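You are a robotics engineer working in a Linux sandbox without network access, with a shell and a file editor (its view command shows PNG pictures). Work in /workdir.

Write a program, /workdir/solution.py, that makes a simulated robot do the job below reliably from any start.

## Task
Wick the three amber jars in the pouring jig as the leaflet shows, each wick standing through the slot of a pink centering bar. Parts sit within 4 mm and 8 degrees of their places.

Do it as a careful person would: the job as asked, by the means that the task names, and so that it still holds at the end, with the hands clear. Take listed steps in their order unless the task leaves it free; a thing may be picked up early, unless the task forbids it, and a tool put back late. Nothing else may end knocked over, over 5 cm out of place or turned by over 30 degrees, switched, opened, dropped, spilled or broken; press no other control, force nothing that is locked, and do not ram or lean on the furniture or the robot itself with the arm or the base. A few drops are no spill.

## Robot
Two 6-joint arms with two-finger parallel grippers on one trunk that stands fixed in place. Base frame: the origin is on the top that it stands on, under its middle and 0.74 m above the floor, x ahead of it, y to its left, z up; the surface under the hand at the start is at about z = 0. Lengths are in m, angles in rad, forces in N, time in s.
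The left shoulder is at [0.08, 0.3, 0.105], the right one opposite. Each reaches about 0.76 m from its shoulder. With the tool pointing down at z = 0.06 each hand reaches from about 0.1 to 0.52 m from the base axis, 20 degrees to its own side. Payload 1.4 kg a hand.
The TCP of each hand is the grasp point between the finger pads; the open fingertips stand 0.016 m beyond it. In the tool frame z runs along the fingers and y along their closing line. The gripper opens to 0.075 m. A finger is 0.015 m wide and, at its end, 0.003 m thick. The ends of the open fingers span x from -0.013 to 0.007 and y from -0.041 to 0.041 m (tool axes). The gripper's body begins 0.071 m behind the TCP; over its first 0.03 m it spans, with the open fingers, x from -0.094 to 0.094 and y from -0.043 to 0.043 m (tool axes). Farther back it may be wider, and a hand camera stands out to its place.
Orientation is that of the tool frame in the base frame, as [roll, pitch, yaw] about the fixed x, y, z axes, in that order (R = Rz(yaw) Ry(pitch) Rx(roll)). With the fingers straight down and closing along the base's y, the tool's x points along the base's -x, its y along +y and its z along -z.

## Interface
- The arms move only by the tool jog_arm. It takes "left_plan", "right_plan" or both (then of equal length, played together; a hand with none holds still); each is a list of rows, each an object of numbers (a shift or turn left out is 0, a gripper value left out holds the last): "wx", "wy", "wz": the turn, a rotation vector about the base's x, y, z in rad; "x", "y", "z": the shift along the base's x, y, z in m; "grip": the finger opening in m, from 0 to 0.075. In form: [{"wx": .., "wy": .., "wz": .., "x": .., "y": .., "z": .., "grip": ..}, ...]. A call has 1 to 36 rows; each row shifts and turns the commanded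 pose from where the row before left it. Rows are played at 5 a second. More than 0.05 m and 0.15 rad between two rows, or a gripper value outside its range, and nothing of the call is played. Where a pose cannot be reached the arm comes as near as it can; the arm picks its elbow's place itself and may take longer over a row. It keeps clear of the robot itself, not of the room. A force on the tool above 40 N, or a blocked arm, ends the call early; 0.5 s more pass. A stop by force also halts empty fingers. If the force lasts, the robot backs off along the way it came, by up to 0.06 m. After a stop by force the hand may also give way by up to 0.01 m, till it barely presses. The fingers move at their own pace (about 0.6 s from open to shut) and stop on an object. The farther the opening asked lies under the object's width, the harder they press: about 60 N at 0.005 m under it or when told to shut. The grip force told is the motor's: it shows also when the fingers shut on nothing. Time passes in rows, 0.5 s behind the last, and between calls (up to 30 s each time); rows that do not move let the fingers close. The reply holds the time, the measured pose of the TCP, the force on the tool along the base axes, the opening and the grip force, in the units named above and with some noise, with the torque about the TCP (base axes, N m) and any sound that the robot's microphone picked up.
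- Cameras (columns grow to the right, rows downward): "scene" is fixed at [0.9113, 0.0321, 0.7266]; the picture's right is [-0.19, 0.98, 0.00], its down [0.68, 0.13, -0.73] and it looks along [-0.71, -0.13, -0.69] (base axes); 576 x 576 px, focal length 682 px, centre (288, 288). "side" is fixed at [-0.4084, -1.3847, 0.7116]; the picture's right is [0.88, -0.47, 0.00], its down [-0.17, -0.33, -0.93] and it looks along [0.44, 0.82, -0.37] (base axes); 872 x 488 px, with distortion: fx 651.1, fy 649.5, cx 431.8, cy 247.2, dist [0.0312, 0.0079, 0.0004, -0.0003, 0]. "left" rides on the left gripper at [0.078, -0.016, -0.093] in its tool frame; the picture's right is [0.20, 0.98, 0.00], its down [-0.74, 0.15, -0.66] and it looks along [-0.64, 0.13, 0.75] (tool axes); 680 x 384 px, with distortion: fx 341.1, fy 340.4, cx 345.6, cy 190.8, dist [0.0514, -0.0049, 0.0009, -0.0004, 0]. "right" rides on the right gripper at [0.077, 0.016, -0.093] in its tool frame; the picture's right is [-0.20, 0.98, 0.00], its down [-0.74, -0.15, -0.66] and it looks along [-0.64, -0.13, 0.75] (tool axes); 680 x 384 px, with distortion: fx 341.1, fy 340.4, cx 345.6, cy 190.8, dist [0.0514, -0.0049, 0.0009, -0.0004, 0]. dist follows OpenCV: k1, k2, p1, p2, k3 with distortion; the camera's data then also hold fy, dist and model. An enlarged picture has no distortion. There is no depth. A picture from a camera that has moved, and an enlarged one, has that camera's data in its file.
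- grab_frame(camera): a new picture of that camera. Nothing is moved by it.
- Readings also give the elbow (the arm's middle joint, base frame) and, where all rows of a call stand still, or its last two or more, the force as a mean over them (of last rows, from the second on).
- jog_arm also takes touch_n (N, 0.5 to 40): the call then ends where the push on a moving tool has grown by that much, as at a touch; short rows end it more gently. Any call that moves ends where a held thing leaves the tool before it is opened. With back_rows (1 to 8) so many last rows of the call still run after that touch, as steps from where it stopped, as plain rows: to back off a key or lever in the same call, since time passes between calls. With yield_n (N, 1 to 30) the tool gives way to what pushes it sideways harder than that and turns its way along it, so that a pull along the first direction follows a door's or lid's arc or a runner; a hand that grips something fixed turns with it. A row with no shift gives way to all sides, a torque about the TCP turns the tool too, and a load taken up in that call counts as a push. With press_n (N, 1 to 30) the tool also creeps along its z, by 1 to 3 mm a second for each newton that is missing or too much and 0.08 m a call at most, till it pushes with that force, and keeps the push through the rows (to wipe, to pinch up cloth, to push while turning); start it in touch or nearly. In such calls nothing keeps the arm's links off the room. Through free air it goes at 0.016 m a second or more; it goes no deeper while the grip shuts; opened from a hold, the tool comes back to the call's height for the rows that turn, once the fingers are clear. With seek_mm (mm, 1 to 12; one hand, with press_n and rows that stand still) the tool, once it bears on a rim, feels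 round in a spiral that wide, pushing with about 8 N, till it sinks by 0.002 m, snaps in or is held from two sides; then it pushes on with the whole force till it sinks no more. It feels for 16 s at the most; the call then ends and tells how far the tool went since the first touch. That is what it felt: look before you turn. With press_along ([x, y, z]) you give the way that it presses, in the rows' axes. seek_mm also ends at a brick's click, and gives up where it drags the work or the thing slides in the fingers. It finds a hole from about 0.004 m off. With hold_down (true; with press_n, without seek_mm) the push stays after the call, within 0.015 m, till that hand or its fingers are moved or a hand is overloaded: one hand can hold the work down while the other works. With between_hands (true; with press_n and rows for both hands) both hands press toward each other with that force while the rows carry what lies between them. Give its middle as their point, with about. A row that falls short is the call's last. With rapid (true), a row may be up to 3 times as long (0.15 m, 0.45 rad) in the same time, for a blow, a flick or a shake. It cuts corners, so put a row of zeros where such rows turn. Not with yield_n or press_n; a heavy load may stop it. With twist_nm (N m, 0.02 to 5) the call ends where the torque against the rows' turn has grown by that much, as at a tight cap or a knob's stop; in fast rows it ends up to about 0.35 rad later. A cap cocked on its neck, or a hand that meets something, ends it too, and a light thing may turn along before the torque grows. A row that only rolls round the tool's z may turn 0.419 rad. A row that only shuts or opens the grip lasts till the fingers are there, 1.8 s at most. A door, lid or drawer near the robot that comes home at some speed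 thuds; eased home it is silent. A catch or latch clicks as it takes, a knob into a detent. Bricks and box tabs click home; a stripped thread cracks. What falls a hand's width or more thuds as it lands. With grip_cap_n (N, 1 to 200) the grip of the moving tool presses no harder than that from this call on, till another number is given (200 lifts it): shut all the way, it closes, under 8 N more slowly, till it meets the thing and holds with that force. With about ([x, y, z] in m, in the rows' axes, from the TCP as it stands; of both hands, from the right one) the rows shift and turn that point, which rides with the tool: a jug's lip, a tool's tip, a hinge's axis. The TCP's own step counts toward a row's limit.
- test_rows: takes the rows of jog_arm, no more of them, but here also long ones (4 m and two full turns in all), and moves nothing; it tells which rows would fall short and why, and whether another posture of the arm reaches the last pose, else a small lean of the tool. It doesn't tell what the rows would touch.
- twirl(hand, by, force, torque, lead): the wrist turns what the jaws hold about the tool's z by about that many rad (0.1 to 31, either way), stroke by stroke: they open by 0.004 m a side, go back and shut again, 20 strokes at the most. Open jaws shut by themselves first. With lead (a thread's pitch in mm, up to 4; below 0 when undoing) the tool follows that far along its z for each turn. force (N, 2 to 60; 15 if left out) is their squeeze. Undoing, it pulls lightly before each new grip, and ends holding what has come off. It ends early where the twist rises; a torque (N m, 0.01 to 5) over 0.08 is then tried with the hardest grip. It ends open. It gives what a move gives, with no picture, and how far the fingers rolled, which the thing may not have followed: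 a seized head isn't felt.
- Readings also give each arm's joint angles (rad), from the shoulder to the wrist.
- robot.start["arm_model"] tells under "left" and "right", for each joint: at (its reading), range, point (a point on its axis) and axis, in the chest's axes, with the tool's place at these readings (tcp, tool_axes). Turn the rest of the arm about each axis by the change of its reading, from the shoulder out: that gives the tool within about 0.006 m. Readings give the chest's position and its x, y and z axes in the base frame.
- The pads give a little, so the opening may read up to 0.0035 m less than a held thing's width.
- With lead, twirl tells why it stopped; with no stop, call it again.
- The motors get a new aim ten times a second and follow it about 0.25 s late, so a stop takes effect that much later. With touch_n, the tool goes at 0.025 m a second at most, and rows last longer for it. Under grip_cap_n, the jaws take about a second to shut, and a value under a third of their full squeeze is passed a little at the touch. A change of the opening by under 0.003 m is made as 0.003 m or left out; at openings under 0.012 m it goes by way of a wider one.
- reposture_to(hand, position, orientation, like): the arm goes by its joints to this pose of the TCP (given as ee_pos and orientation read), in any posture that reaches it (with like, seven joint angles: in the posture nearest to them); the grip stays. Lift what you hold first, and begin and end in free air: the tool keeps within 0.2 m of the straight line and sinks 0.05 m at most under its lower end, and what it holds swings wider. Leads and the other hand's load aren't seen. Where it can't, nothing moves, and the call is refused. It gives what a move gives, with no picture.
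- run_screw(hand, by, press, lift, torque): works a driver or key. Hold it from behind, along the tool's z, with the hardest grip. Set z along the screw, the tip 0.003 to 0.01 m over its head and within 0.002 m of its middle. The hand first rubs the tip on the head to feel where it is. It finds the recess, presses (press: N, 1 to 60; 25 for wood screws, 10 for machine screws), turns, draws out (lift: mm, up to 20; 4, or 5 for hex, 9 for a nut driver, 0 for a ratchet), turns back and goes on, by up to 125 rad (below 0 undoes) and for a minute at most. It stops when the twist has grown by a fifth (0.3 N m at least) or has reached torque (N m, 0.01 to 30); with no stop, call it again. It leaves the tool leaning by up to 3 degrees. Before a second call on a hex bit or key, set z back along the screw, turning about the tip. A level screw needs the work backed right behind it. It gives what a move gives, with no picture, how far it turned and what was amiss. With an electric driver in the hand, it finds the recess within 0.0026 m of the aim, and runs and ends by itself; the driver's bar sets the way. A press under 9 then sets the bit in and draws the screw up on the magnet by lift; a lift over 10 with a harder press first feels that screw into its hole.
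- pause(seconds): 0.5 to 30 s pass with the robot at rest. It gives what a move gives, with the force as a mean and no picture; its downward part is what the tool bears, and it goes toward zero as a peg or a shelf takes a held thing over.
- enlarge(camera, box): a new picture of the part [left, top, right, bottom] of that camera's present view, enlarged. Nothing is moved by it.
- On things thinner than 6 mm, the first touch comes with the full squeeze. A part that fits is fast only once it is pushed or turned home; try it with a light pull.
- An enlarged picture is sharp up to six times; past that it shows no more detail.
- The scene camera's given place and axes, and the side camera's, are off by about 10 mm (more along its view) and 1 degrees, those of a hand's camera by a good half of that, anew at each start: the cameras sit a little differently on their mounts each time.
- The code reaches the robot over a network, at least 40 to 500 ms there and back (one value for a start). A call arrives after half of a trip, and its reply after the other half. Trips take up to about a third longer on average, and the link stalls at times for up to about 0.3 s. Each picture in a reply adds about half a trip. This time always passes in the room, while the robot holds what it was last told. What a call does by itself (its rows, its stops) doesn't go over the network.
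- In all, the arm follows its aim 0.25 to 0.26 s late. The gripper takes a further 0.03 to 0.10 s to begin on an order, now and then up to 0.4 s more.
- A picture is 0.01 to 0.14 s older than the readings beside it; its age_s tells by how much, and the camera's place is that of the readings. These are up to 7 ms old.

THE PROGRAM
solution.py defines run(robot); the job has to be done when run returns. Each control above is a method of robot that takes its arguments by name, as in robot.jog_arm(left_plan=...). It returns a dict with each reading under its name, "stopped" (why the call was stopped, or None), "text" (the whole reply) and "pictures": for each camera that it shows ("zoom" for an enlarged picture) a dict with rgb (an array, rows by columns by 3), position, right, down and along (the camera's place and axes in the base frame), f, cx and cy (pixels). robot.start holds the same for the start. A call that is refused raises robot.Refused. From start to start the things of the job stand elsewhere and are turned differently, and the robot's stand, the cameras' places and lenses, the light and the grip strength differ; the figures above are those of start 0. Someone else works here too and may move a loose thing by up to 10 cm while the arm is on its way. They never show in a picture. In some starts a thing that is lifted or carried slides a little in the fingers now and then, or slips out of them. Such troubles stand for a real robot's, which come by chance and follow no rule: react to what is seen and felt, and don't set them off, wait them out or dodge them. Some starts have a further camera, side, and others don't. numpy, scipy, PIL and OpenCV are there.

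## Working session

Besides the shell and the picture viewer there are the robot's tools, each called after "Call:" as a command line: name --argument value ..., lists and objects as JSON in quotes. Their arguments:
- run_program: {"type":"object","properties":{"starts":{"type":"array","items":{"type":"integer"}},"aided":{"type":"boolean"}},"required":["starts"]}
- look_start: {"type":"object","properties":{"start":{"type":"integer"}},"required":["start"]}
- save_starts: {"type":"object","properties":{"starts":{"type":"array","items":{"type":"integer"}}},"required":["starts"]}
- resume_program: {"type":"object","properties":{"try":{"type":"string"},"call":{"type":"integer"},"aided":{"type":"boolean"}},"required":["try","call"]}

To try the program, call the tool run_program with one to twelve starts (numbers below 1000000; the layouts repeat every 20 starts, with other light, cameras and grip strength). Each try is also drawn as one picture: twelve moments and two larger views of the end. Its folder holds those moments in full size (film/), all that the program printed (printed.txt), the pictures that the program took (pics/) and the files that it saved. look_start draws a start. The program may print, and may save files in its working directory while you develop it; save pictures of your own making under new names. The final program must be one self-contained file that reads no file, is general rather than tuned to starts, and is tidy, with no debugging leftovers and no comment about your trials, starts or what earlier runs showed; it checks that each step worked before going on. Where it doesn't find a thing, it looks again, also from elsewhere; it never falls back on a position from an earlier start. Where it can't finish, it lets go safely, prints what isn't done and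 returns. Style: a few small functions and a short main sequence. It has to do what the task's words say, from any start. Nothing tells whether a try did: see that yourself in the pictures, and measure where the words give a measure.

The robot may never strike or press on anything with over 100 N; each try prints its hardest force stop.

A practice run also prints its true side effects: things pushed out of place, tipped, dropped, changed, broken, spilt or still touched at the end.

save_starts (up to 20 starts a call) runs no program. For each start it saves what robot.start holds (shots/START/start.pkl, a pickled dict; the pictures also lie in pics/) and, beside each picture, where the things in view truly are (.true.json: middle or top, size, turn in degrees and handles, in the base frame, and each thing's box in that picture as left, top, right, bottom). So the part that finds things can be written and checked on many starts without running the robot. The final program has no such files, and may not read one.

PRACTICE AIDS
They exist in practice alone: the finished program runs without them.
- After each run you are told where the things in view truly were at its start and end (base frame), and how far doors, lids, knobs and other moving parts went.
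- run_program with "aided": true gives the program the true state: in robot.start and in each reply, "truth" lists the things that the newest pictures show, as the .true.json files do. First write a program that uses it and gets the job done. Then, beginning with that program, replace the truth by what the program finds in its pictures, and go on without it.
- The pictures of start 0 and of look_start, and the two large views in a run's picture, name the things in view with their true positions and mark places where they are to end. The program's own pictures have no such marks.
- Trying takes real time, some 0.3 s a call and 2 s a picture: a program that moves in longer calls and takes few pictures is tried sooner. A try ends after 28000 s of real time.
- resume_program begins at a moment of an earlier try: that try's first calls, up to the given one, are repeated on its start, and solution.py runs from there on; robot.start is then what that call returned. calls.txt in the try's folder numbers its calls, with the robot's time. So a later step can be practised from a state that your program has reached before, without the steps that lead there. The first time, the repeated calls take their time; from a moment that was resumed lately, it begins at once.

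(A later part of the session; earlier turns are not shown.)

```bash
cd /workdir && cat src/a_*.py src/b_*.py src/c_*.py
```

```text
"""Wicks three jars: jars into the jig's pockets, a wick into each jar, a centering bar over each wick.

The jig, as the cameras show it, fixes the frame, and each arm's errors are learnt from pictures of it.
Things are found by their colour and measured by fitting their edges: before a grip, in the hand, and in place.
A step that does not work out raises Trouble; the job then goes on from what a new look shows.
"""
import itertools
from collections import defaultdict, namedtuple

import cv2
import numpy as np
from numpy.linalg import inv, norm
from scipy.spatial import ConvexHull
from scipy.spatial.transform import Rotation

MM, DEG = 0.001, np.pi / 180
X, Y, Z = np.eye(3)


# ---------------------------------------------------------------- poses

def rot(vector):
    return cv2.Rodrigues(np.array(vector, float))[0]


def rotvec(R):
    return Rotation.from_matrix(R[:3, :3]).as_rotvec()


def pose(place=(0, 0, 0), R=np.eye(3)):
    T = np.eye(4)
    T[:3, :3], T[:3, 3] = R, place
    return T


def from_twist(twist):
    return pose(twist[:3], rot(twist[3:]))


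def to_twist(T):
    return np.r_[T[:3, 3], rotvec(T)]


def apply(T, points):
    return np.asarray(points) @ T[:3, :3].T + T[:3, 3]


def shifted(T, shift):
    return pose(T[:3, 3] + shift, T[:3, :3])


def unit(v):
    return v / (norm(v, axis=-1, keepdims=True) + 1e-12)


def spread(mm, degrees):
    """Covariance of a twist from its standard deviations."""
    return np.diag(np.r_[np.ones(3) * mm * MM, np.ones(3) * degrees * DEG] ** 2)


def reframed(cov, T):
    """The covariance of a twist about the frame T, as seen from the frame that T is given in."""
    R = T[:3, :3]
    slopes = np.block([[R, np.cross(T[:3, 3], R.T).T], [0 * R, R]])
    return slopes @ cov @ slopes.T


# ---------------------------------------------------------------- shapes (mm)

SHARP, ROUND, HOLE, PLAIN = range(4)


class Shape:
    """Convex solids of one colour, with points along their edges.

    An edge row holds: point, tangent, the normals of its two faces, kind.
    The last `plain` solids have no colour to go by; glass shows its colour only `rim` inside its outline.
    """

    def __init__(self, colour, solids, spacing=2.0, holes=(), plain=0, rim=0):
        self.colour, self.rim = colour, rim * MM
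        self.corners = [np.array(solid, float) * MM for solid in solids]
        self.planes, rows = [], list(holes)
        for index, corners in enumerate(self.corners):
            hull = ConvexHull(corners)
            self.planes.append(np.unique(hull.equations.round(6), axis=0))
            for i, k in itertools.product(range(len(hull.simplices)), range(3)):
                j = hull.neighbors[i, k]
                n1, n2 = hull.equations[[i, j], :3]
                if i < j and n1 @ n2 < 1 - 1e-6:
                    a, b = corners[np.delete(hull.simplices[i], k)] / MM
                    kind = PLAIN if index >= len(solids) - plain else ROUND if n1 @ n2 > 0.9 else SHARP
                    rows += edge(a, b, n1, n2, kind, spacing)
        self.edges = np.array(rows)
        self.cloud = np.unique(np.vstack([*self.corners, self.edges[::len(rows) // 120 + 1, :3]]), axis=0)
        self.middle = (self.cloud.min(0) + self.cloud.max(0)) / 2
        self.radius = norm(self.cloud - self.middle, axis=1).max()

    def distance(self, points):
        """A lower bound of each point's distance from the shape; below 0 inside it."""
        return np.min([(points @ planes[:, :3].T + planes[:, 3]).max(-1) for planes in self.planes], 0)


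def edge(a, b, n1, n2, kind, spacing):
    """The rows of a straight edge from a to b."""
    a, b = np.array(a, float), np.array(b, float)
    count = max(1, round(norm(b - a) / spacing))
    return [np.r_[(a + (b - a) * (i + 0.5) / count) * MM, unit(b - a), n1, n2, kind] for i in range(count)]


def box(xs, ys, zs):
    return list(itertools.product(xs, ys, zs))


def ring(radius, z, count=60):
    return [(radius * np.cos(a), radius * np.sin(a), z) for a in np.arange(count) * 2 * np.pi / count]


def mouth(x, radius, z, chamfer):
    """The edges of a round, chamfered hole in a top face."""
    rows = []
    for out in np.array(ring(1, 0)):
        along, slope = np.cross(Z, out), unit(Z - out)
        rows.append(np.r_[(x * X + radius * out + (z - chamfer) * Z) * MM, along, slope, -out, HOLE])
        rows.append(np.r_[(x * X + (radius + chamfer) * out + z * Z) * MM, along, Z, slope, ROUND])
    return rows


def slot(half_x, half_y, z):
    """The edges of an oblong hole in a face that looks along the sign of z."""
    corners = [np.array([sx * half_x, sy * half_y, z]) for sx, sy in ((1, 1), (-1, 1), (-1, -1), (1, -1))]
    return [row for a, b in zip(corners, corners[1:] + corners[:1])
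            for row in edge(a, b, np.sign(z) * Z, -unit((a + b) * (X + Y)), HOLE, 1.0)]


POCKETS, BOARD_TOP, JIG_TOP = (-88, 0, 88), 0.012, 0.034
JIG = Shape('wood', [box((-135, 135), (-42, 42), (0, 22))], 3.0,
            [row for x in POCKETS for row in mouth(x, 28.7, 22, 1.6)])
BOARD = Shape('grey', [box((-250, 250), (-65, 215), (-12, 0))], 8.0)
JAR = Shape('amber', [ring(28, -30) + ring(28, 30)], 3.0, rim=3.5)
WICK = Shape('wick', [box((-0.9, 0.9), (-6.35, 6.35), (-39, 46)), box((-11, 11), (-11, 11), (-46, -45))], 1.5, plain=1)
BOSS = [(x, np.clip(y, -12, 12), z) for x, y, z in ring(24.4, -3) + ring(24, -8) if abs(y) < 12.5]
BAR = Shape('pink', [box((-38, 38), (-12, 12), (-3, 8)), BOSS], 2.0, slot(1.8, 7.4, 8) + slot(3.7, 9.4, -8))


def finger(side):
    """A finger in the tool's frame, from cuts through it: z, its span along x, its span along y."""
    levels = [(13.3, 6.6, -5.3, 0, 2.8), (-13.4, 6.7, -28.1, 0.75, 7.5),
              (-55, 7, -66.3, 3.5, 24.7), (-78, 8, -86, 3, 26)]
    cuts = [box((near, far), (side * inner, side * outer), (z,)) for z, near, far, inner, outer in levels]
    shape = Shape('black', [a + b for a, b in zip(cuts, cuts[1:])], 1.5)
    height, steep, kind = shape.edges[:, 2], np.abs(shape.edges[:, 5]) > 0.3, shape.edges[:, 12]
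    shape.edges = shape.edges[(steep | (height > 0.012)) & (height > -0.05) & (kind == SHARP)]
    return shape


FINGERS = {side: finger(side) for side in (1, -1)}
PALM = Shape('black', [box((-96, 12), (-48, 48), (-104, -69)), box((-76, -10), (-33, 33), (-200, -102)),
                       box((-120, -76), (-33, 33), (-200, -135))], 10)
CAMERA = Shape('black', [box((-18, 18), (-17, 17), (-30, 4)), box((-12, 12), (0, 95), (-30, -8))], 6)
LINK = Shape('white', [box((-35, 35), (-40, 40), (-35, 290))], 15)
SHOULDER = Shape('black', [ring(42, 0, 12) + ring(42, 135, 12)], 15)
TRUNK = Shape('black', [ring(55, 0, 12) + ring(55, 90, 12), box((-25, 25), (-25, 25), (90, 700))], 20)
LEAFLET = Shape('white', [box((-260, 260), (238, 450), (-12,)) + box((-260, 260), (345, 390), (255,))], 20)


# ---------------------------------------------------------------- vision

class Body:
    """Something with a pose. With a covariance the pose may be fitted; with a parent it rides on that."""

    def __init__(self, T, shape=None, cov=None, parent=None):
        self.shape, self.parent = shape, parent
        self.expect(T, cov)

    def expect(self, T, cov):
        self.local, self.prior, self.cov, self.doubt = T, T, cov, cov

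    @property
    def T(self):
        return self.local if self.parent is None else self.parent.T @ self.local

    def surprise(self):
        """The squared distance from the prior, in standard deviations."""
        off = to_twist(inv(self.prior) @ self.local)
        return off @ inv(self.cov) @ off

    def chain(self):
        return [self] + (self.parent.chain() if self.parent else [])


def ramp(value, low, high):
    return np.clip((value - low) / (high - low), 0, 1)


def colour_map(rgb, colour):
    """How well each pixel fits a named colour, from 0 to 1, with the hue of glaring pixels set right."""
    hue, sat, value = cv2.split(cv2.cvtColor(rgb, cv2.COLOR_RGB2HSV))
    hue = (hue + 90) % 360 - 90
    glare = ramp(value, 0.92, 0.98)
    hue -= glare * ramp(sat, 0.6, 0.45) * 0.7 * np.clip(hue - np.clip(hue, -40, 36), -22, 26)
    sat = sat * value / (value + 0.03)
    if colour == 'pink':
        return ramp(hue, -65, -50) * ramp(hue, 0, -8) * ramp(sat, 0.15, 0.3)
    if colour == 'amber':
        return ramp(hue, -15, -5) * ramp(hue, 37, 29) * ramp(sat, 0.3, 0.6)
    if colour == 'wick':
        return ramp(hue, 3, 12) * ramp(hue - 11 * glare, 38, 31) * ramp(sat, 0.3, 0.55)
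    if colour == 'wood':
        return ramp(hue, 22, 30) * ramp(hue, 55, 47) * ramp(sat, 0.03, 0.35) ** 0.6
    if colour == 'black':
        return ramp(value, 0.6, 0.2) * ramp(sat * value, 0.15, 0.08)
    return ramp(sat, 0.3, 0.12) * ramp(value, 0.1, 0.25)


class View(Body):
    """A picture without distortion, with the pose of its camera and what may block its sight."""

    def __init__(self, picture, T, parent, blockers=()):
        super().__init__(T, parent=parent)
        self.focal = np.array([picture['f'], picture.get('fy', picture['f'])])
        self.centre = np.array([picture['cx'], picture['cy']]) - 0.5
        self.image = np.ascontiguousarray(picture['rgb'], np.uint8)
        if 'dist' in picture:
            K = np.array([[self.focal[0], 0, self.centre[0]], [0, self.focal[1], self.centre[1]], [0, 0, 1]])
            self.image = cv2.undistort(self.image, K, np.array(picture['dist'], float))
        self.border = np.array([20, 10] if 'dist' in picture else [0, 0])
        self.size, self.blockers, self.white = np.array(self.image.shape[1::-1]), list(blockers), 255

    def project(self, points):
        """The points' pixels and depths."""
        local = apply(inv(self.T), points)
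        depth = np.maximum(local[..., 2], 1e-3)
        return local[..., :2] / depth[..., None] * self.focal + self.centre, depth

    def inside(self, pixels, margin=5):
        return np.all((pixels > self.border + margin) & (pixels < self.size - 1 - self.border - margin), axis=-1)

    def sees(self, points, others, but=None):
        """Which points lie in the picture with nothing known before them."""
        pixels, depth = self.project(points)
        eye, seen = self.T[:3, 3], self.inside(pixels) & (depth > 0.02)
        rays, distance = unit(points - eye), norm(points - eye, axis=1)
        for body in [*self.blockers, *others]:
            if body is not but:
                seen[seen] = first_hit(eye, rays[seen], body, MM) > distance[seen] - 0.002
        return seen

    def patch(self, pixels, margin):
        """The part of the picture round the pixels, and where they lie in it."""
        low = np.clip(pixels.reshape(-1, 2).min(0) - margin, 0, self.size - 2).astype(int)
        high = np.clip(pixels.reshape(-1, 2).max(0) + margin, low + 2, self.size).astype(int)
        rgb = np.minimum(self.image[low[1]:high[1], low[0]:high[0]] / np.float32(self.white), 1)
        return cv2.GaussianBlur(rgb, (0, 0), 0.6), pixels - low

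    def sample(self, colour, pixels, blur):
        """Red, green, blue and the fit to the colour at an array of pixels."""
        rgb, pixels = self.patch(pixels, 3 * blur + 4)
        layer = np.dstack([np.sqrt(rgb + 0.02), colour_map(rgb, colour)])
        layer = cv2.GaussianBlur(layer, (2 * round(2.5 * blur) + 1,) * 2, blur) if blur > 0.7 else layer
        table = pixels.reshape(-1, *pixels.shape[-2:]).astype(np.float32)
        values = cv2.remap(layer, table, None, cv2.INTER_LINEAR, borderMode=cv2.BORDER_REPLICATE)
        return values.reshape(*pixels.shape[:-1], 4)


def first_hit(origin, rays, body, grow=0.0):
    """How far each ray runs before it enters the body."""
    back = inv(body.T)
    origin, rays = apply(back, origin), rays @ back[:3, :3].T
    nearest = np.full(len(rays), np.inf)
    offset = body.shape.middle - origin
    close = np.flatnonzero(offset @ offset - np.maximum(rays @ offset, 0) ** 2 < (body.shape.radius + 2 * grow) ** 2)
    for planes in body.shape.planes if len(close) else []:
        rate = rays[close] @ planes[:, :3].T
        run = (grow - planes[:, :3] @ origin - planes[:, 3]) / np.where(np.abs(rate) < 1e-9, 1e-9, rate)
        enter, leave = np.where(rate < 0, run, 0).max(1), np.where(rate >= 0, run, np.inf).min(1)
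        nearest[close] = np.minimum(nearest[close], np.where(enter < leave, enter, np.inf))
    return nearest


class Contour:
    """The edges of a thing that a view should show, and the colour steps found near them."""

    def __init__(self, view, thing, others):
        self.view, self.thing = view, thing
        rows, T, eye = thing.shape.edges, thing.T, view.T[:3, 3]
        points, kind = apply(T, rows[:, :3]), rows[:, 12]
        tangent, n1, n2 = (rows[:, i:i + 3] @ T[:3, :3].T for i in (3, 6, 9))
        rays = unit(points - eye)
        front1, front2 = np.sum(n1 * rays, 1) < 0, np.sum(n2 * rays, 1) < 0
        pixels, depth = view.project(points)
        keep = np.where(kind == ROUND, front1 != front2, np.where(kind == HOLE, front1, front1 | front2))
        crosswise = norm(np.cross(tangent, rays), axis=1) > 0.2
        keep = np.flatnonzero(keep & view.inside(pixels) & (depth > 0.02) & crosswise)
        distance = norm(points - eye, axis=1)
        keep = keep[first_hit(eye, rays[keep], thing) > distance[keep] - 0.004]
        self.possible = len(keep)
        keep = keep[view.sees(points[keep], others, thing)]
        out = unit(np.cross(tangent[keep], rays[keep]))
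        out *= np.sign(np.sum(out * (n1 + n2)[keep], 1))[:, None]
        self.local, self.pixels = rows[keep, :3], pixels[keep]
        self.scale = view.focal[0] / depth[keep]
        along = view.project(points[keep] + 1e-4 * tangent[keep])[0] - self.pixels
        self.normal = unit(along[:, ::-1] * (1, -1))
        outward = view.project(points[keep] + 1e-4 * out)[0] - self.pixels
        self.normal *= np.sign(np.sum(self.normal * outward, 1))[:, None]
        self.inset = thing.shape.rim * self.scale[:, None] * self.normal
        beside = unit(points[keep] + 0.5 * MM * out - eye)
        self.hole, self.plain = kind[keep] == HOLE, kind[keep] == PLAIN
        self.outline = np.isinf(first_hit(eye, beside, thing)) & ~self.plain

    def scan(self, span):
        """Finds the colour steps within span (m) of each edge point, and weighs them."""
        self.span = np.maximum(span * self.scale, 2.5)
        step = self.span / 12
        offsets = step[:, None] * np.arange(-18, 19)
        across = self.pixels[:, None] + offsets[..., None] * self.normal[:, None]
        along = self.normal[:, None, ::-1] * (1, -1) * np.maximum(step, 1.2)[:, None, None]
        lines = np.array([across - along, across, across + along, across - self.inset[:, None]])
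        samples = self.view.sample(self.thing.shape.colour, lines, np.median(step))
        profile = samples[:3].mean(0)
        slope = (profile[:, 4:, :3] - profile[:, :-4, :3])[:, 3:-3]
        light = slope.mean(2)
        strength = np.sqrt(light ** 2 + 3 * np.sum((slope - light[..., None]) ** 2, 2))
        before, here, after = strength[:, :-2], strength[:, 1:-1], strength[:, 2:]
        peak = (here >= before) & (here > after)
        between = (after - before) / (4 * here - 2 * before - 2 * after + 1e-9)
        self.found = offsets[:, 6:-6] + step[:, None] * peak * between
        inner, outer = np.maximum(profile, samples[3])[:, :-12, 3], profile[:, 12:, 3]
        parting = np.clip(inner - outer, 0, 1)
        fits = np.where(self.outline[:, None], 0.15 + 0.35 * inner + 0.5 * parting, 0.1 + 0.4 * inner)
        fits = np.where(self.hole[:, None], 0.1 + 0.7 * (light[:, 1:-1] < 0), fits)
        fits[self.plain] = 0.4
        rank = np.sqrt(here / (here.max(1, keepdims=True) + 1e-9))
        self.weight = peak * fits * here ** 2 / (here ** 2 + 0.04 ** 2) * rank

    def match(self, width):
        """Per edge point: the miss in pixels, its trust, and how the miss grows as the point moves."""
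        points = apply(self.thing.T, self.local)
        pixels, depth = self.view.project(points)
        misses = self.found - np.sum((pixels - self.pixels) * self.normal, 1)[:, None]
        likely = self.weight * np.exp(-0.5 * (misses / (width * self.span[:, None])) ** 2)
        rows, best = np.arange(len(points)), likely.argmax(1)
        gain = self.normal * self.view.focal
        gain = np.c_[gain, -np.sum(gain * (pixels - self.view.centre) / self.view.focal, 1)] / depth[:, None]
        return misses[rows, best], likely[rows, best], points, gain @ self.view.T[:3, :3].T


def contours(pairs, others):
    return [c for c in (Contour(view, thing, others) for view, thing in pairs) if len(c.local) > 3]


def refine(bodies, pairs, others, spans):
    """Moves the bodies till the edges of each (view, thing) pair lie on those in the picture."""
    size = 6 * len(bodies)
    for span in spans:
        seen = contours(pairs, others)
        for contour in seen:
            contour.scan(span * MM)
        for width in (0.6, 0.45, 0.33, 0.25):
            stiffness, pull = np.zeros((size, size)), np.zeros(size)
            for contour in seen:
                miss, trust, points, gain = contour.match(width)
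                J = np.zeros((len(miss), size))
                for i, body in enumerate(bodies):
                    sign = (body in contour.thing.chain()) - (body in contour.view.chain())
                    R, origin = body.T[:3, :3], body.T[:3, 3]
                    J[:, 6 * i:6 * i + 6] = sign * np.c_[gain @ R, np.cross(points - origin, gain) @ R]
                noise = 1.0 + (0.3 * MM * contour.scale) ** 2 + (0.2 * contour.span) ** 2
                weight = trust / (trust + 0.15) / noise
                stiffness += J.T @ (J * weight[:, None])
                pull += J.T @ (miss * weight)
            for i, body in enumerate(bodies):
                part, hold = slice(6 * i, 6 * i + 6), inv(body.cov)
                stiffness[part, part] += hold
                pull[part] -= hold @ to_twist(inv(body.prior) @ body.local)
            for body, twist in zip(bodies, np.linalg.solve(stiffness, pull).reshape(-1, 6)):
                body.local = body.local @ from_twist(twist)
    for i, body in enumerate(bodies):
        body.doubt = inv(stiffness)[6 * i:6 * i + 6, 6 * i:6 * i + 6]


def search(body, pairs, others, spans, tries=600):
    """Draws poses of one body about its prior and homes in on the one whose outlines part the colours best."""
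    rng, cov = np.random.default_rng(0), body.cov
    for span in spans:
        twists = rng.multivariate_normal(np.zeros(6), cov, tries, method='cholesky')
        twists[0] = 0
        turns = Rotation.from_rotvec(twists[:, 3:]).as_matrix()
        off = twists + to_twist(inv(body.prior) @ body.local)
        scores, count = np.zeros(tries), 1
        for c in contours(pairs, others):
            pick = np.flatnonzero(c.outline)[::max(1, c.outline.sum() // 120)]
            if not len(pick):
                continue
            points = apply(inv(body.T) @ c.thing.T, c.local[pick])
            if body in c.thing.chain():
                points = points @ turns.transpose(0, 2, 1) + twists[:, None, :3]
            else:
                points = (points - twists[:, None, :3]) @ turns
            pixels = c.view.project(apply(body.T, points))[0]
            reach = max(span * MM * np.median(c.scale), 1.5)
            sides = np.array([pixels - c.inset[pick] / 2 + k * reach * c.normal[pick] for k in (-1, 1)])
            inner, outer = c.view.sample(c.thing.shape.colour, sides, 0.6 * reach)[..., 3]
            scores += np.sum((inner - outer) * c.view.inside(pixels, 0), 1)
            count += len(pick)
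        scores = scores / count - 0.004 * np.sum(off @ inv(body.cov) * off, 1)
        best = twists[np.argsort(-scores)[:tries // 25]]
        body.local = body.local @ from_twist(best[:5].mean(0))
        cov = np.cov(best.T) + 0.15 * cov


def seek(body, pairs, others, span, tries=1000):
    """Like search, but by the colour steps within span (mm) of all edges; colour alone misleads on glass."""
    rng, cov, tables, slopes = np.random.default_rng(0), body.cov, [], []
    for contour in contours(pairs, others):
        contour.scan(span * MM)
        _, _, points, gain = contour.match(1)
        R, origin = body.T[:3, :3], body.T[:3, 3]
        slopes.append(np.c_[gain @ R, np.cross(points - origin, gain) @ R] * 12 / contour.span[:, None])
        tables.append(np.max(contour.weight[:, None] * np.exp(-0.5 * (np.arange(-16, 17)[:, None] - (
            contour.found * 12 / contour.span[:, None])[:, None]) ** 2), 2))
    if tables:
        table, slope, best = np.vstack(tables), np.vstack(slopes), np.zeros((1, 6))
        for _ in range(5):
            twists = best[rng.integers(len(best), size=tries)]
            twists += rng.multivariate_normal(np.zeros(6), cov, tries, method='cholesky')
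            off = twists + to_twist(inv(body.prior) @ body.local)
            scores = table[np.arange(len(table)), np.clip(twists @ slope.T + 16.5, 0, 32).astype(int)].mean(1)
            scores -= 0.003 * np.sum(off @ inv(body.cov) * off, 1)
            best, cov = twists[np.argsort(-scores)[:tries // 40]], cov / 5
        body.local = body.local @ from_twist(best[0])


def agreement(pairs, others, span=2, outlines=True):
    """How well the pictures bear out the holes and outlines (0 to 1), and the share of the edges in sight."""
    trusts, shown, possible = [np.zeros(1 if outlines else 6)], 0, 1
    for view, thing in pairs:
        c = Contour(view, thing, others)
        shown, possible = shown + len(c.local), possible + c.possible
        if len(c.local) > 3:
            c.scan(span * MM)
            trusts.append(c.match(0.3)[1][c.outline & outlines | c.hole])
    return np.concatenate(trusts).mean(), shown / possible
```

```bash
cd /workdir && cat src/d_*.py src/e_*.py src/f_*.py
```

```text
# ---------------------------------------------------------------- kinematics

JOINTS = [0, 1, 3, 4, 5, 6]
ERROR_SIZES = np.r_[[2.5 * DEG] * 6,                          # joint zeros
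                    0.02, 0.02, 0.008, [1 * DEG] * 3,         # the arm's foot
                    [0.7 * DEG] * 6,                          # sag per N m
                    [0.7 * MM] * 3, [0.2 * DEG] * 3,          # the tool
                    [0.5 * MM] * 3, [0.12 * DEG] * 3]         # the rest, which holds near one posture only


def tool_down(heading, pitch=0.0):
    """Fingers down, the camera looking along the heading, the tips swung ahead by the pitch."""
    return rot(heading * Z) @ rot(-pitch * Y) @ np.diag([-1.0, 1, -1])


class Chain:
    """An arm's kinematics, with errors (joint zeros, base, tool, sag) that are learnt from its camera."""

    def __init__(self, start, side):
        model, chest = start['arm_model'][side], np.array(start['chest position'])
        self.at, self.limits = np.array(model['at'])[JOINTS], np.array(model['range'])[JOINTS]
        self.points, self.axes = np.array(model['point'])[JOINTS] + chest, unit(np.array(model['axis'])[JOINTS])
        self.tool = pose(model['tcp'] + chest, Rotation.from_matrix(np.array(model['tool_axes']).T).as_matrix())
        self.errors, self.cov = np.zeros(30), np.diag(ERROR_SIZES ** 2)

    def frames(self, q, base=np.eye(4)):
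        """Tool poses, joint points and joint axes for rows of joint angles."""
        T, points, axes = np.tile(base, (len(q), 1, 1)), [], []
        for angle, point, axis in zip((q - self.at).T, self.points, self.axes):
            points.append(T[:, :3, :3] @ point + T[:, :3, 3])
            axes.append(T[:, :3, :3] @ axis)
            step = np.tile(np.eye(4), (len(q), 1, 1))
            step[:, :3, :3] = Rotation.from_rotvec(np.outer(angle, axis)).as_matrix()
            step[:, :3, 3] = point - step[:, :3, :3] @ point
            T = T @ step
        return T @ self.tool, np.stack(points, 1), np.stack(axes, 1)

    def true_frames(self, q, errors=None):
        """The same with the errors applied."""
        zeros, base, sag, tool, rest = (self.errors if errors is None else errors).reshape(5, 6)
        T, points, axes = self.frames(q + zeros)
        lever = (T @ [-0.03, 0, -0.12, 1])[:, None, :3] - points
        load = np.sum(np.cross(lever, -12 * Z) * axes, -1)
        foot = pose(self.points[0])
        T, points, axes = self.frames(q + zeros + sag * load, foot @ from_twist(base) @ inv(foot))
        return T @ from_twist(tool + rest), points, axes

    def solve(self, poses, frames=None, near=None):
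        """Joint angles for tool poses, and how far they stay from their limits (below 0: out of reach)."""
        poses, frames = np.reshape(poses, (-1, 4, 4)), frames or self.true_frames
        wrist = (poses @ [-0.04, 0, -0.17, 1])[:, :2] - self.points[0, :2]
        bearing = np.arctan2(wrist[:, 1], wrist[:, 0])
        roll = (np.arctan2(-poses[:, 0, 1], poses[:, 1, 1]) - bearing + np.pi) % (2 * np.pi) - np.pi
        q = np.tile(self.at if near is None else near, (len(poses), 1))
        if near is None:
            q[:, 0], q[:, 5] = bearing * self.axes[0, 2], roll * np.sign(self.axes[5, 2])
        for _ in range(25):
            T, points, axes = frames(q)
            turn = Rotation.from_matrix(poses[:, :3, :3] @ T[:, :3, :3].transpose(0, 2, 1)).as_rotvec()
            miss = np.c_[poses[:, :3, 3] - T[:, :3, 3], 0.3 * turn]
            if np.abs(miss).max() < 1e-5:
                break
            J = np.concatenate([np.cross(axes, T[:, None, :3, 3] - points), 0.3 * axes], -1)
            step = np.linalg.solve(J @ J.transpose(0, 2, 1) + 1e-5 * np.eye(6), J @ miss[..., None])[..., 0]
            q = q + step * 0.5 / np.maximum(np.abs(step).max(1, keepdims=True), 0.5)
        margin = np.minimum(q - self.limits[:, 0], self.limits[:, 1] - q).min(1)
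        return q, np.where(np.abs(miss).max(1) < 2e-4, margin, -1)

    def predict(self, q):
        """The true tool pose, its covariance, and its slopes by the errors."""
        T = self.true_frames(q[None])[0][0]
        slopes = np.transpose([to_twist(inv(T) @ self.true_frames(q[None], self.errors + step)[0][0]) / 1e-4
                               for step in 1e-4 * np.eye(30)])
        return T, slopes @ self.cov @ slopes.T + spread(0.15, 0.04), slopes

    def learn(self, q, hand):
        """Kalman step from a hand that was fitted to pictures with predict() as its prior."""
        T, cov, slopes = self.predict(q)
        gain = self.cov @ slopes.T @ inv(cov)
        change = gain @ to_twist(inv(T) @ hand.T)
        self.cov = self.cov - gain @ (cov - hand.doubt) @ gain.T
        self.cov += np.diag((0.002 * ERROR_SIZES) ** 2) + np.diag((0.03 * change) ** 2)
        self.errors = self.errors + change

    def forget(self, turned):
        """Lets the posture-bound errors fade as the joints turn."""
        keep = np.r_[np.ones(24), np.full(6, np.exp(-turned / 0.6))]
        self.errors = self.errors * keep
        self.cov = self.cov * np.outer(keep, keep) + np.diag((1 - keep ** 2) * ERROR_SIZES ** 2)


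# ---------------------------------------------------------------- arms

OPEN, TOUCH = 0.075, 6.5
TIPS = np.array([0, 0, 0.013])


class Trouble(Exception):
    """A step did not work out."""


def camera_pose(picture):
    axes = np.column_stack([picture['right'], picture['down'], picture['along']])
    return pose(picture['position'], Rotation.from_matrix(axes).as_matrix())


def clearance(parts, obstacles, enough=0.03):
    """About the least distance between any of the parts and any obstacle or the table."""
    least = enough
    placed = [(other.shape, other.T) for other in obstacles]
    middles = np.array([apply(T, shape.middle) for shape, T in placed]).reshape(-1, 3)
    radii = np.array([shape.radius for shape, _ in placed])
    for part in parts:
        here = part.T
        least = min(least, apply(here, part.shape.cloud)[:, 2].min())
        apart = norm(middles - apply(here, part.shape.middle), axis=1) - radii - part.shape.radius
        for i in np.flatnonzero(apart < least):
            shape, T = placed[i]
            between = inv(T) @ here
            least = min(least, shape.distance(apply(between, part.shape.cloud)).min(),
                        part.shape.distance(apply(inv(between), shape.cloud)).min())
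    return least


def rows_between(start, end, stride, swing):
    """Equal rows for jog_arm, none longer than the stride and the swing."""
    shift, turn = end[:3, 3] - start[:3, 3], rotvec(end[:3, :3] @ start[:3, :3].T)
    count = int(max(norm(shift) / stride, norm(turn) / swing)) + 1
    return [dict(zip(('x', 'y', 'z', 'wx', 'wy', 'wz'), (np.r_[shift, turn] / count).tolist())) for _ in range(count)]


class Arm:
    """One arm, moved by true tool poses in the jig's world."""

    def __init__(self, cell, side, start):
        self.cell, self.side, self.sign = cell, side, 1 if side == 'left' else -1
        self.chain, self.q, self.load, self.fixes, self.trail = Chain(start, side), None, None, 0, []
        self.read(start)
        self.lens = start['pictures'][side]
        self.mount = inv(self.reading) @ camera_pose(self.lens)

    def read(self, reply):
        """Takes over a reply's readings."""
        value = lambda name: reply[f'{self.side}_{name}']
        self.reading = pose(value('ee_pos'), Rotation.from_euler('xyz', value('orientation')).as_matrix())
        self.gap, self.force = value('finger_gap'), np.array(value('contact_force'))
        q = self.chain.solve(self.reading, self.chain.frames, np.array(value('joint angles'))[JOINTS])[0][0]
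        self.chain.forget(0 if self.q is None else norm(q - self.q))
        self.q = q
        self.renew()

    def renew(self):
        """Works out where hand and shoulder truly are."""
        T, cov, _ = self.chain.predict(self.q)
        self.hand = Body(T, cov=cov)
        self.shoulder = Body(pose((self.chain.points[0] + self.chain.errors[6:9]) * (X + Y)), SHOULDER)
        if self.load:
            self.load.parent = self.hand

    def parts(self, hand, gap):
        """Two fingers, palm and camera of the hand."""
        fingers = [Body(pose(side * gap / 2 * Y), shape, parent=hand) for side, shape in FINGERS.items()]
        return fingers + [Body(np.eye(4), PALM, parent=hand), Body(self.mount, CAMERA, parent=hand)]

    def links(self, q):
        """Upper arm and forearm at these joint angles."""
        _, (points,), (axes,) = self.chain.true_frames(q[None])
        lines = [(points[i], unit(points[i + 1] - points[i])) for i in (1, 2)]
        return [Body(pose(at, np.column_stack([np.cross(axes[1], way), axes[1], way])), LINK) for at, way in lines]

    def bearing(self, point):
        return np.arctan2(*(point - self.shoulder.T[:3, 3])[1::-1])

    def reachable(self, T):
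        """The pose, leaned outward no more than it takes to reach it."""
        axis = rot(self.bearing(T[:3, 3]) * Z) @ -Y
        poses = [pose(T[:3, 3], rot(axis * lean * DEG) @ T[:3, :3]) for lean in range(0, 60, 3)]
        margin = self.chain.solve(poses)[1]
        return poses[np.argmax(np.minimum(margin, 4 * DEG))]

    def lookout(self, x, y, heading, pitch, z=0.19):
        """A pose to look from; y and the heading (degrees) count toward the arm's own side."""
        place = np.array([x, self.sign * y, z])
        roll = np.clip(self.sign * heading * DEG - self.bearing(place), -95 * DEG, 95 * DEG)
        return self.reachable(pose(place, tool_down(self.bearing(place) + roll, pitch * DEG)))

    def jog(self, rows):
        """Plays rows; returns why they were stopped, if they were."""
        for first in range(0, len(rows), 36):
            reply = self.cell.robot.jog_arm(**{self.side + '_plan': rows[first:first + 36]})
            for arm in self.cell.arms:
                arm.read(reply)
            if self.load and (not self.holds(self.load.grasp) or 'left the tool' in (reply['stopped'] or '')):
                lost, self.load = self.load, None
                self.cell.forget(lost)
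                raise Trouble(f'a {lost.kind.name} slipped out of the fingers')
            if reply['stopped']:
                return reply['stopped']

    def rows(self, path, stride, swing=0.12):
        """The rows that lead through a path of joint angles."""
        poses = [self.reading, *self.chain.frames(path)[0]]
        return [row for a, b in zip(poses, poses[1:]) for row in rows_between(a, b, stride, swing)]

    def may_go(self, T, nearer):
        """Whether the arm gets to the pose, and by so much nearer, without meeting the robot itself."""
        posts = [self.cell.trunk] + [arm.shoulder for arm in self.cell.arms]
        way = min(((post.T - T)[:3, 3] * (X + Y) for post in posts), key=norm)
        if norm(way) > 0.2:
            return True
        q = self.chain.solve(shifted(T, nearer * unit(way)))[0][0]
        rows = self.rows(np.linspace(self.q, q, 9)[1:], 1, 4)
        return 'meet' not in self.cell.robot.test_rows(**{self.side + '_plan': rows})['text']

    def step(self, T, stride=0.008):
        """A short straight move."""
        q, margin = self.chain.solve(T, near=self.q)
        if margin[0] < -2 * DEG:
            raise Trouble(f'the {self.side} arm cannot reach its aim')
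        rows = self.rows(q, stride)
        self.trail += rows
        return self.jog(rows)

    def retrace(self, mark):
        """Undoes the steps since the trail was this long, and with them any push that they built up."""
        self.jog([{axis: -value for axis, value in row.items()} for row in self.trail[mark:][::-1]])

    def settle(self, T, within=0.6 * MM, tries=5):
        """Corrects what the soft joints fell short by."""
        for _ in range(tries):
            miss = to_twist(inv(T) @ self.hand.T)
            if norm(miss[:3]) < within and norm(miss[3:]) < 15 * within:
                break
            if self.step(T):
                raise Trouble(f'the {self.side} arm was stopped')

    def advance(self, T, stride=0.005):
        """Goes straight to T in short steps and stops where something holds it back; returns how far short it is."""
        start, lag = self.hand.T, 0
        way, along = to_twist(inv(start) @ T), unit((T - start)[:3, 3])
        count = int(norm(way[:3]) / stride) + 1
        short = lambda aim: (aim - self.hand.T)[:3, 3] @ along
        for k in range(1, count + 4):
            aim = start @ from_twist(way * min(1, k / count))
            stopped = self.step(aim)
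            lag += short(aim)
            if stopped or -self.force @ along > TOUCH or lag > 0.012 or k >= count and short(T) < 0.6 * MM:
                break
        return short(T)

    def grip(self, gap):
        if gap == 0 or abs(gap - self.gap) > 0.002:
            self.jog([{'grip': float(gap)}, {'x': 0.0}])

    def holds(self, grasp):
        return max(grasp.width - 0.005, 0.1 * MM) < self.gap < grasp.width + 0.003

    def room(self, T, gap, obstacles, load=None):
        """The clearance that the hand and its load would have at this pose."""
        hand = Body(T)
        carried = [Body(load.local, load.shape, parent=hand)] if load else []
        return clearance(self.parts(hand, gap) + carried, obstacles)

    def route(self, goal, height):
        """Joint angles along a way up to the height, across, and down to the goal."""
        legs = []
        for T in (self.hand.T, goal):
            rises = np.linspace(0, max(height - T[2, 3], 0), int(max(height - T[2, 3], 0) / 0.02) + 2)[1:]
            legs.append(self.chain.solve([self.reachable(shifted(T, rise * Z)) for rise in rises])[0])
        count = int(np.abs(legs[1][-1] - legs[0][-1]).max() / 0.07) + 2
        return np.vstack([legs[0][:-1], np.linspace(legs[0][-1], legs[1][-1], count), legs[1][-2::-1],
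                          self.chain.solve(goal)[0]])

    def travel(self, goal, lowest=0.0):
        """Goes to the goal by the lowest way that keeps clear of everything known."""
        self.cell.aim = goal
        if self.chain.solve(goal)[1][0] < -2 * DEG:
            raise Trouble(f'the {self.side} arm cannot reach its aim')
        obstacles = self.cell.obstacles(self, [self.load])
        room = lambda T: self.room(T, self.gap, obstacles, self.load)
        ends = [(T[:3, 3], room(T)) for T in (self.hand.T, goal)]
        best = None
        for height in np.arange(max(lowest, min(self.hand.T[2, 3], goal[2, 3])), 0.33, 0.025):
            path = self.route(goal, height)
            poses = self.chain.true_frames(path)[0]
            lack = max(min(0.018, *(gap + 0.3 * norm(T[:3, 3] - at) - MM for at, gap in ends)) - room(T) for T in poses)
            if best is None or lack < best[0] - MM:
                best = lack, path
            if lack <= 0:
                break
        if best[0] > 0.012:
            raise Trouble(f'the {self.side} arm finds no free way')
        if self.jog(self.rows(best[1], 0.025)):
            raise Trouble(f'the {self.side} arm was stopped on its way')


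# ---------------------------------------------------------------- the parts

def probes(inner, outer):
    """Points that should (+1) and should not (-1) show a thing's colour, its origin first."""
    return np.array([(*p, 1) for p in [(0, 0, 0), *inner]] + [(*p, -1) for p in outer]) * (MM, MM, MM, 1)


def turned(degrees):
    return pose(R=rot(np.array(degrees) * DEG))


Take = namedtuple('Take', 'cost T gap')


class Grasp:
    """The tool's pose in a part's frame, from where the fingertips touch it (mm), turned and then pitched.

    The fingers may come in askew by one of the slack angles: shutting, they turn the part square.
    Set down on the board, the grasp's frame is turned by `down`; from there the part settles by itself.
    """

    def __init__(self, touch, pitch, width, cost, turn=(0, 0, 0), slack=((0, 0, 0),), down=(0, 0, 0)):
        frame = pose(np.array(touch) * MM) @ turned(turn)
        tool = pose(R=tool_down(0, pitch * DEG)) @ pose(-TIPS)
        self.T, self.down, self.width = frame @ tool, (turned(down) @ inv(frame))[:3, :3], width * MM
        self.takes = [Take(cost + (norm(skew) / 10) ** 2 + tight, frame @ turned(skew) @ tool,
                           min(OPEN, (width + spare + 0.3 * norm(skew)) * MM))
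                      for skew in slack for tight, spare in ((0, 18), (1.5, 9))]


class Kind:
    """One sort of part: how it looks, rests, is gripped and goes into its place.

    seat: its height over the board when in place. entry: how far above that it first meets the work.
    `grasps` take it to its place; `helpers` only serve to set it down in a handier way.
    """

    def __init__(self, name, shape, probes, rests, turns, seat, entry, grasps, helpers):
        self.name, self.shape, self.probes = name, shape, probes
        self.rests = [turned(turn)[:3, :3] for turn in rests]
        self.turns = [turned(360 * i / turns * Z) for i in range(turns)]
        self.ups = [rest[2] @ turn[:3, :3] for rest in self.rests for turn in self.turns] + [-Z]
        self.seat, self.entry, self.grasps, self.helpers = seat * MM, entry * MM, grasps, helpers

    def settled(self, R):
        """The nearest way of resting on a level surface."""
        up = max(self.ups, key=lambda up: up @ R[2])
        return R @ rot(unit(np.cross(up, R[2])) * np.arccos(min(1, up @ R[2])))

    def stands(self, grasp):
        """Whether it ends upright when set down from this grasp."""
        return self.settled(grasp.down)[2, 2] > 0.5

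    def resting(self, R, spot, ground):
        """The pose in which it meets the ground, let down over a spot."""
        points = self.shape.cloud @ R.T + spot * (X + Y)
        return pose((*spot[:2], np.max(ground(points) - points[:, 2])), R)


ROLLS, TWISTS = box(range(-21, 22, 7), (0,), (0,)), box((0,), (0,), (-14, 0, 14))
SKEWS = box(range(-35, 36, 7), (0,), (-20, 0, 20))
JARS = Kind(
    'jar', JAR, probes(ring(23, -24, 6) + ring(23, 24, 6), ring(42, 0, 6)),
    rests=[(0, 0, 0), (0, 90, 0)], turns=24, seat=36, entry=16,
    grasps=[Grasp((0, 0, 4), pitch, 56, abs(pitch - 10) / 30) for pitch in (0, 10, 20, 30, 45)],
    helpers=[Grasp((0, 0, 0), pitch, 56, 1 + abs(lean) / 12, down=(0, lean, 0)) for pitch, lean in
             ((45, 0), (55, 0), (-45, 0), (-55, -8), (105, 90), (-75, -90), (135, 90), (-135, -90))]
    + [Grasp((0, -side * 12, 0), 0, 60, 10, (side * 90, 0, 0), down=(0, -15, 0)) for side in (1, -1)])
WICKS = Kind(
    'wick', WICK, probes(box((0,), (0,), (-32, -20, -10, 10, 20, 32, 42)),
                         ring(16, 10, 4) + 2 * box((0,), (0,), (-62, 62))),
    rests=[(0, 0, 0), (0, 96, 0), (93, 0, 0)], turns=2, seat=57, entry=56,
    grasps=[Grasp((0, 0, 29), pitch, 1.8, abs(pitch - 12) / 15, (0, 0, 90)) for pitch in (10, 15, 20, 25, 35, 45, 55)],
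    helpers=[Grasp((0, 0, 0), pitch, width, 1, (0, 0, turn), TWISTS)
             for width, turn in ((12.7, 0), (1.8, 90)) for pitch in (60, -56)]
    + [Grasp((np.sign(pitch) * deep, 0, -18), pitch, width, 8, (0, 0, turn), TWISTS, (0, np.sign(pitch) * 95, 0))
       for deep, width, turn in ((3, 12.7, 0), (0, 1.8, 90)) for pitch in (110, -80)])
BARS = Kind(
    'bar', BAR, probes(box((-33, -17, 17, 33), (-8, 8), (2,)),
                       box((-25, 25), (-24, 24), (0,)) + box((-50, 50), (0,), (0,))),
    rests=[(0, 0, 0), (90, 0, 0), (180, 0, 0)], turns=2, seat=69, entry=42,
    grasps=[Grasp((0, 0, z), pitch, 24, abs(pitch - 10) / 30 + max(z, 0), slack=ROLLS)
            for pitch in (-10, 0, 10, 20) for z in (-1.5, 1.5)],
    helpers=[Grasp((x, 0, 1), pitch, 24, 2 + abs(x) / 10, slack=SKEWS) for x in (0, 25, -25) for pitch in (0, 20, 38)]
    + [Grasp((x, side * 3, z), pitch, width, abs(pitch) / 30 + abs(x) / 10,
             (-side * 90, 0, 0), SKEWS, (-side * 52, 0, 0))
       for x, z, width, pitches in ((0, 0, 16, (-15, 0, 15, 30, 42)), (-22, 0, 16, (-15, 0, 15, 30, 42)),
                                    (21, 0, 16, (-10, 0, 10)), (32, 2.5, 11, (-10, 0, 10)))
       for pitch in pitches for side in (1, -1)]
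    + [Grasp((x, 0, 1), pitch, 24, 2, (180, 0, 0), ROLLS, (0, lean, 0))
       for x, pitch, lean in ((27, -36, -106), (-27, 40, 106))]
    + [Grasp((x, 0, 2), pitch, 24, 10, (180, 0, 0), SKEWS) for x in (0, 25, -25) for pitch in (0, 30)])
KINDS = JARS, WICKS, BARS


class Thing(Body):
    """A jar, wick or bar; `level` tells that it rests on one flat surface, `sure` that its top is known."""

    def __init__(self, kind, T, level):
        super().__init__(T, kind.shape)
        self.kind, self.level, self.grasp, self.sure, self.seatings = kind, level, None, kind is not JARS, 0
        self.loosen(5)

    @property
    def upright(self):
        return self.T[2, 2] > 0.75

    def loosen(self, mm):
        """Expects it to rest within about so many millimetres of where it was.

        A jar's turn about its axis does not show, a wick's only faintly.
        """
        T = pose(self.T[:3, 3], self.kind.settled(self.T[:3, :3])) if self.level else self.T
        hidden = self.kind is JARS and (abs(T[2, 2]) > 0.5 or not self.level) or self.kind is WICKS and mm < 2
        spin = 0.1 if hidden else 3 * mm
        if self.level:
            cov = reframed(spread((mm, mm, 0.7), (0.7, 0.7, spin)), pose(R=T[:3, :3].T))
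        else:
            cov = spread(mm, (2 * mm, 2 * mm, spin))
        self.parent = None
        self.expect(T, cov)

    def grip(self, arm, local, mm):
        """Expects it between the pads: slid a little, swung if held off its middle, canted if they stand too wide."""
        cant = 2.5 * mm if arm.gap > self.grasp.width - 0.15 * MM else 0.6
        swing = mm * max(1.2, norm(arm.hand.T[:2, :3] @ (local[:3, 3] - TIPS)) / 0.008)
        self.parent, self.level = arm.hand, False
        self.expect(local, reframed(spread((mm, 0.3, mm), (cant, swing, 0.6)), inv(local) @ pose(TIPS / 2)))
```

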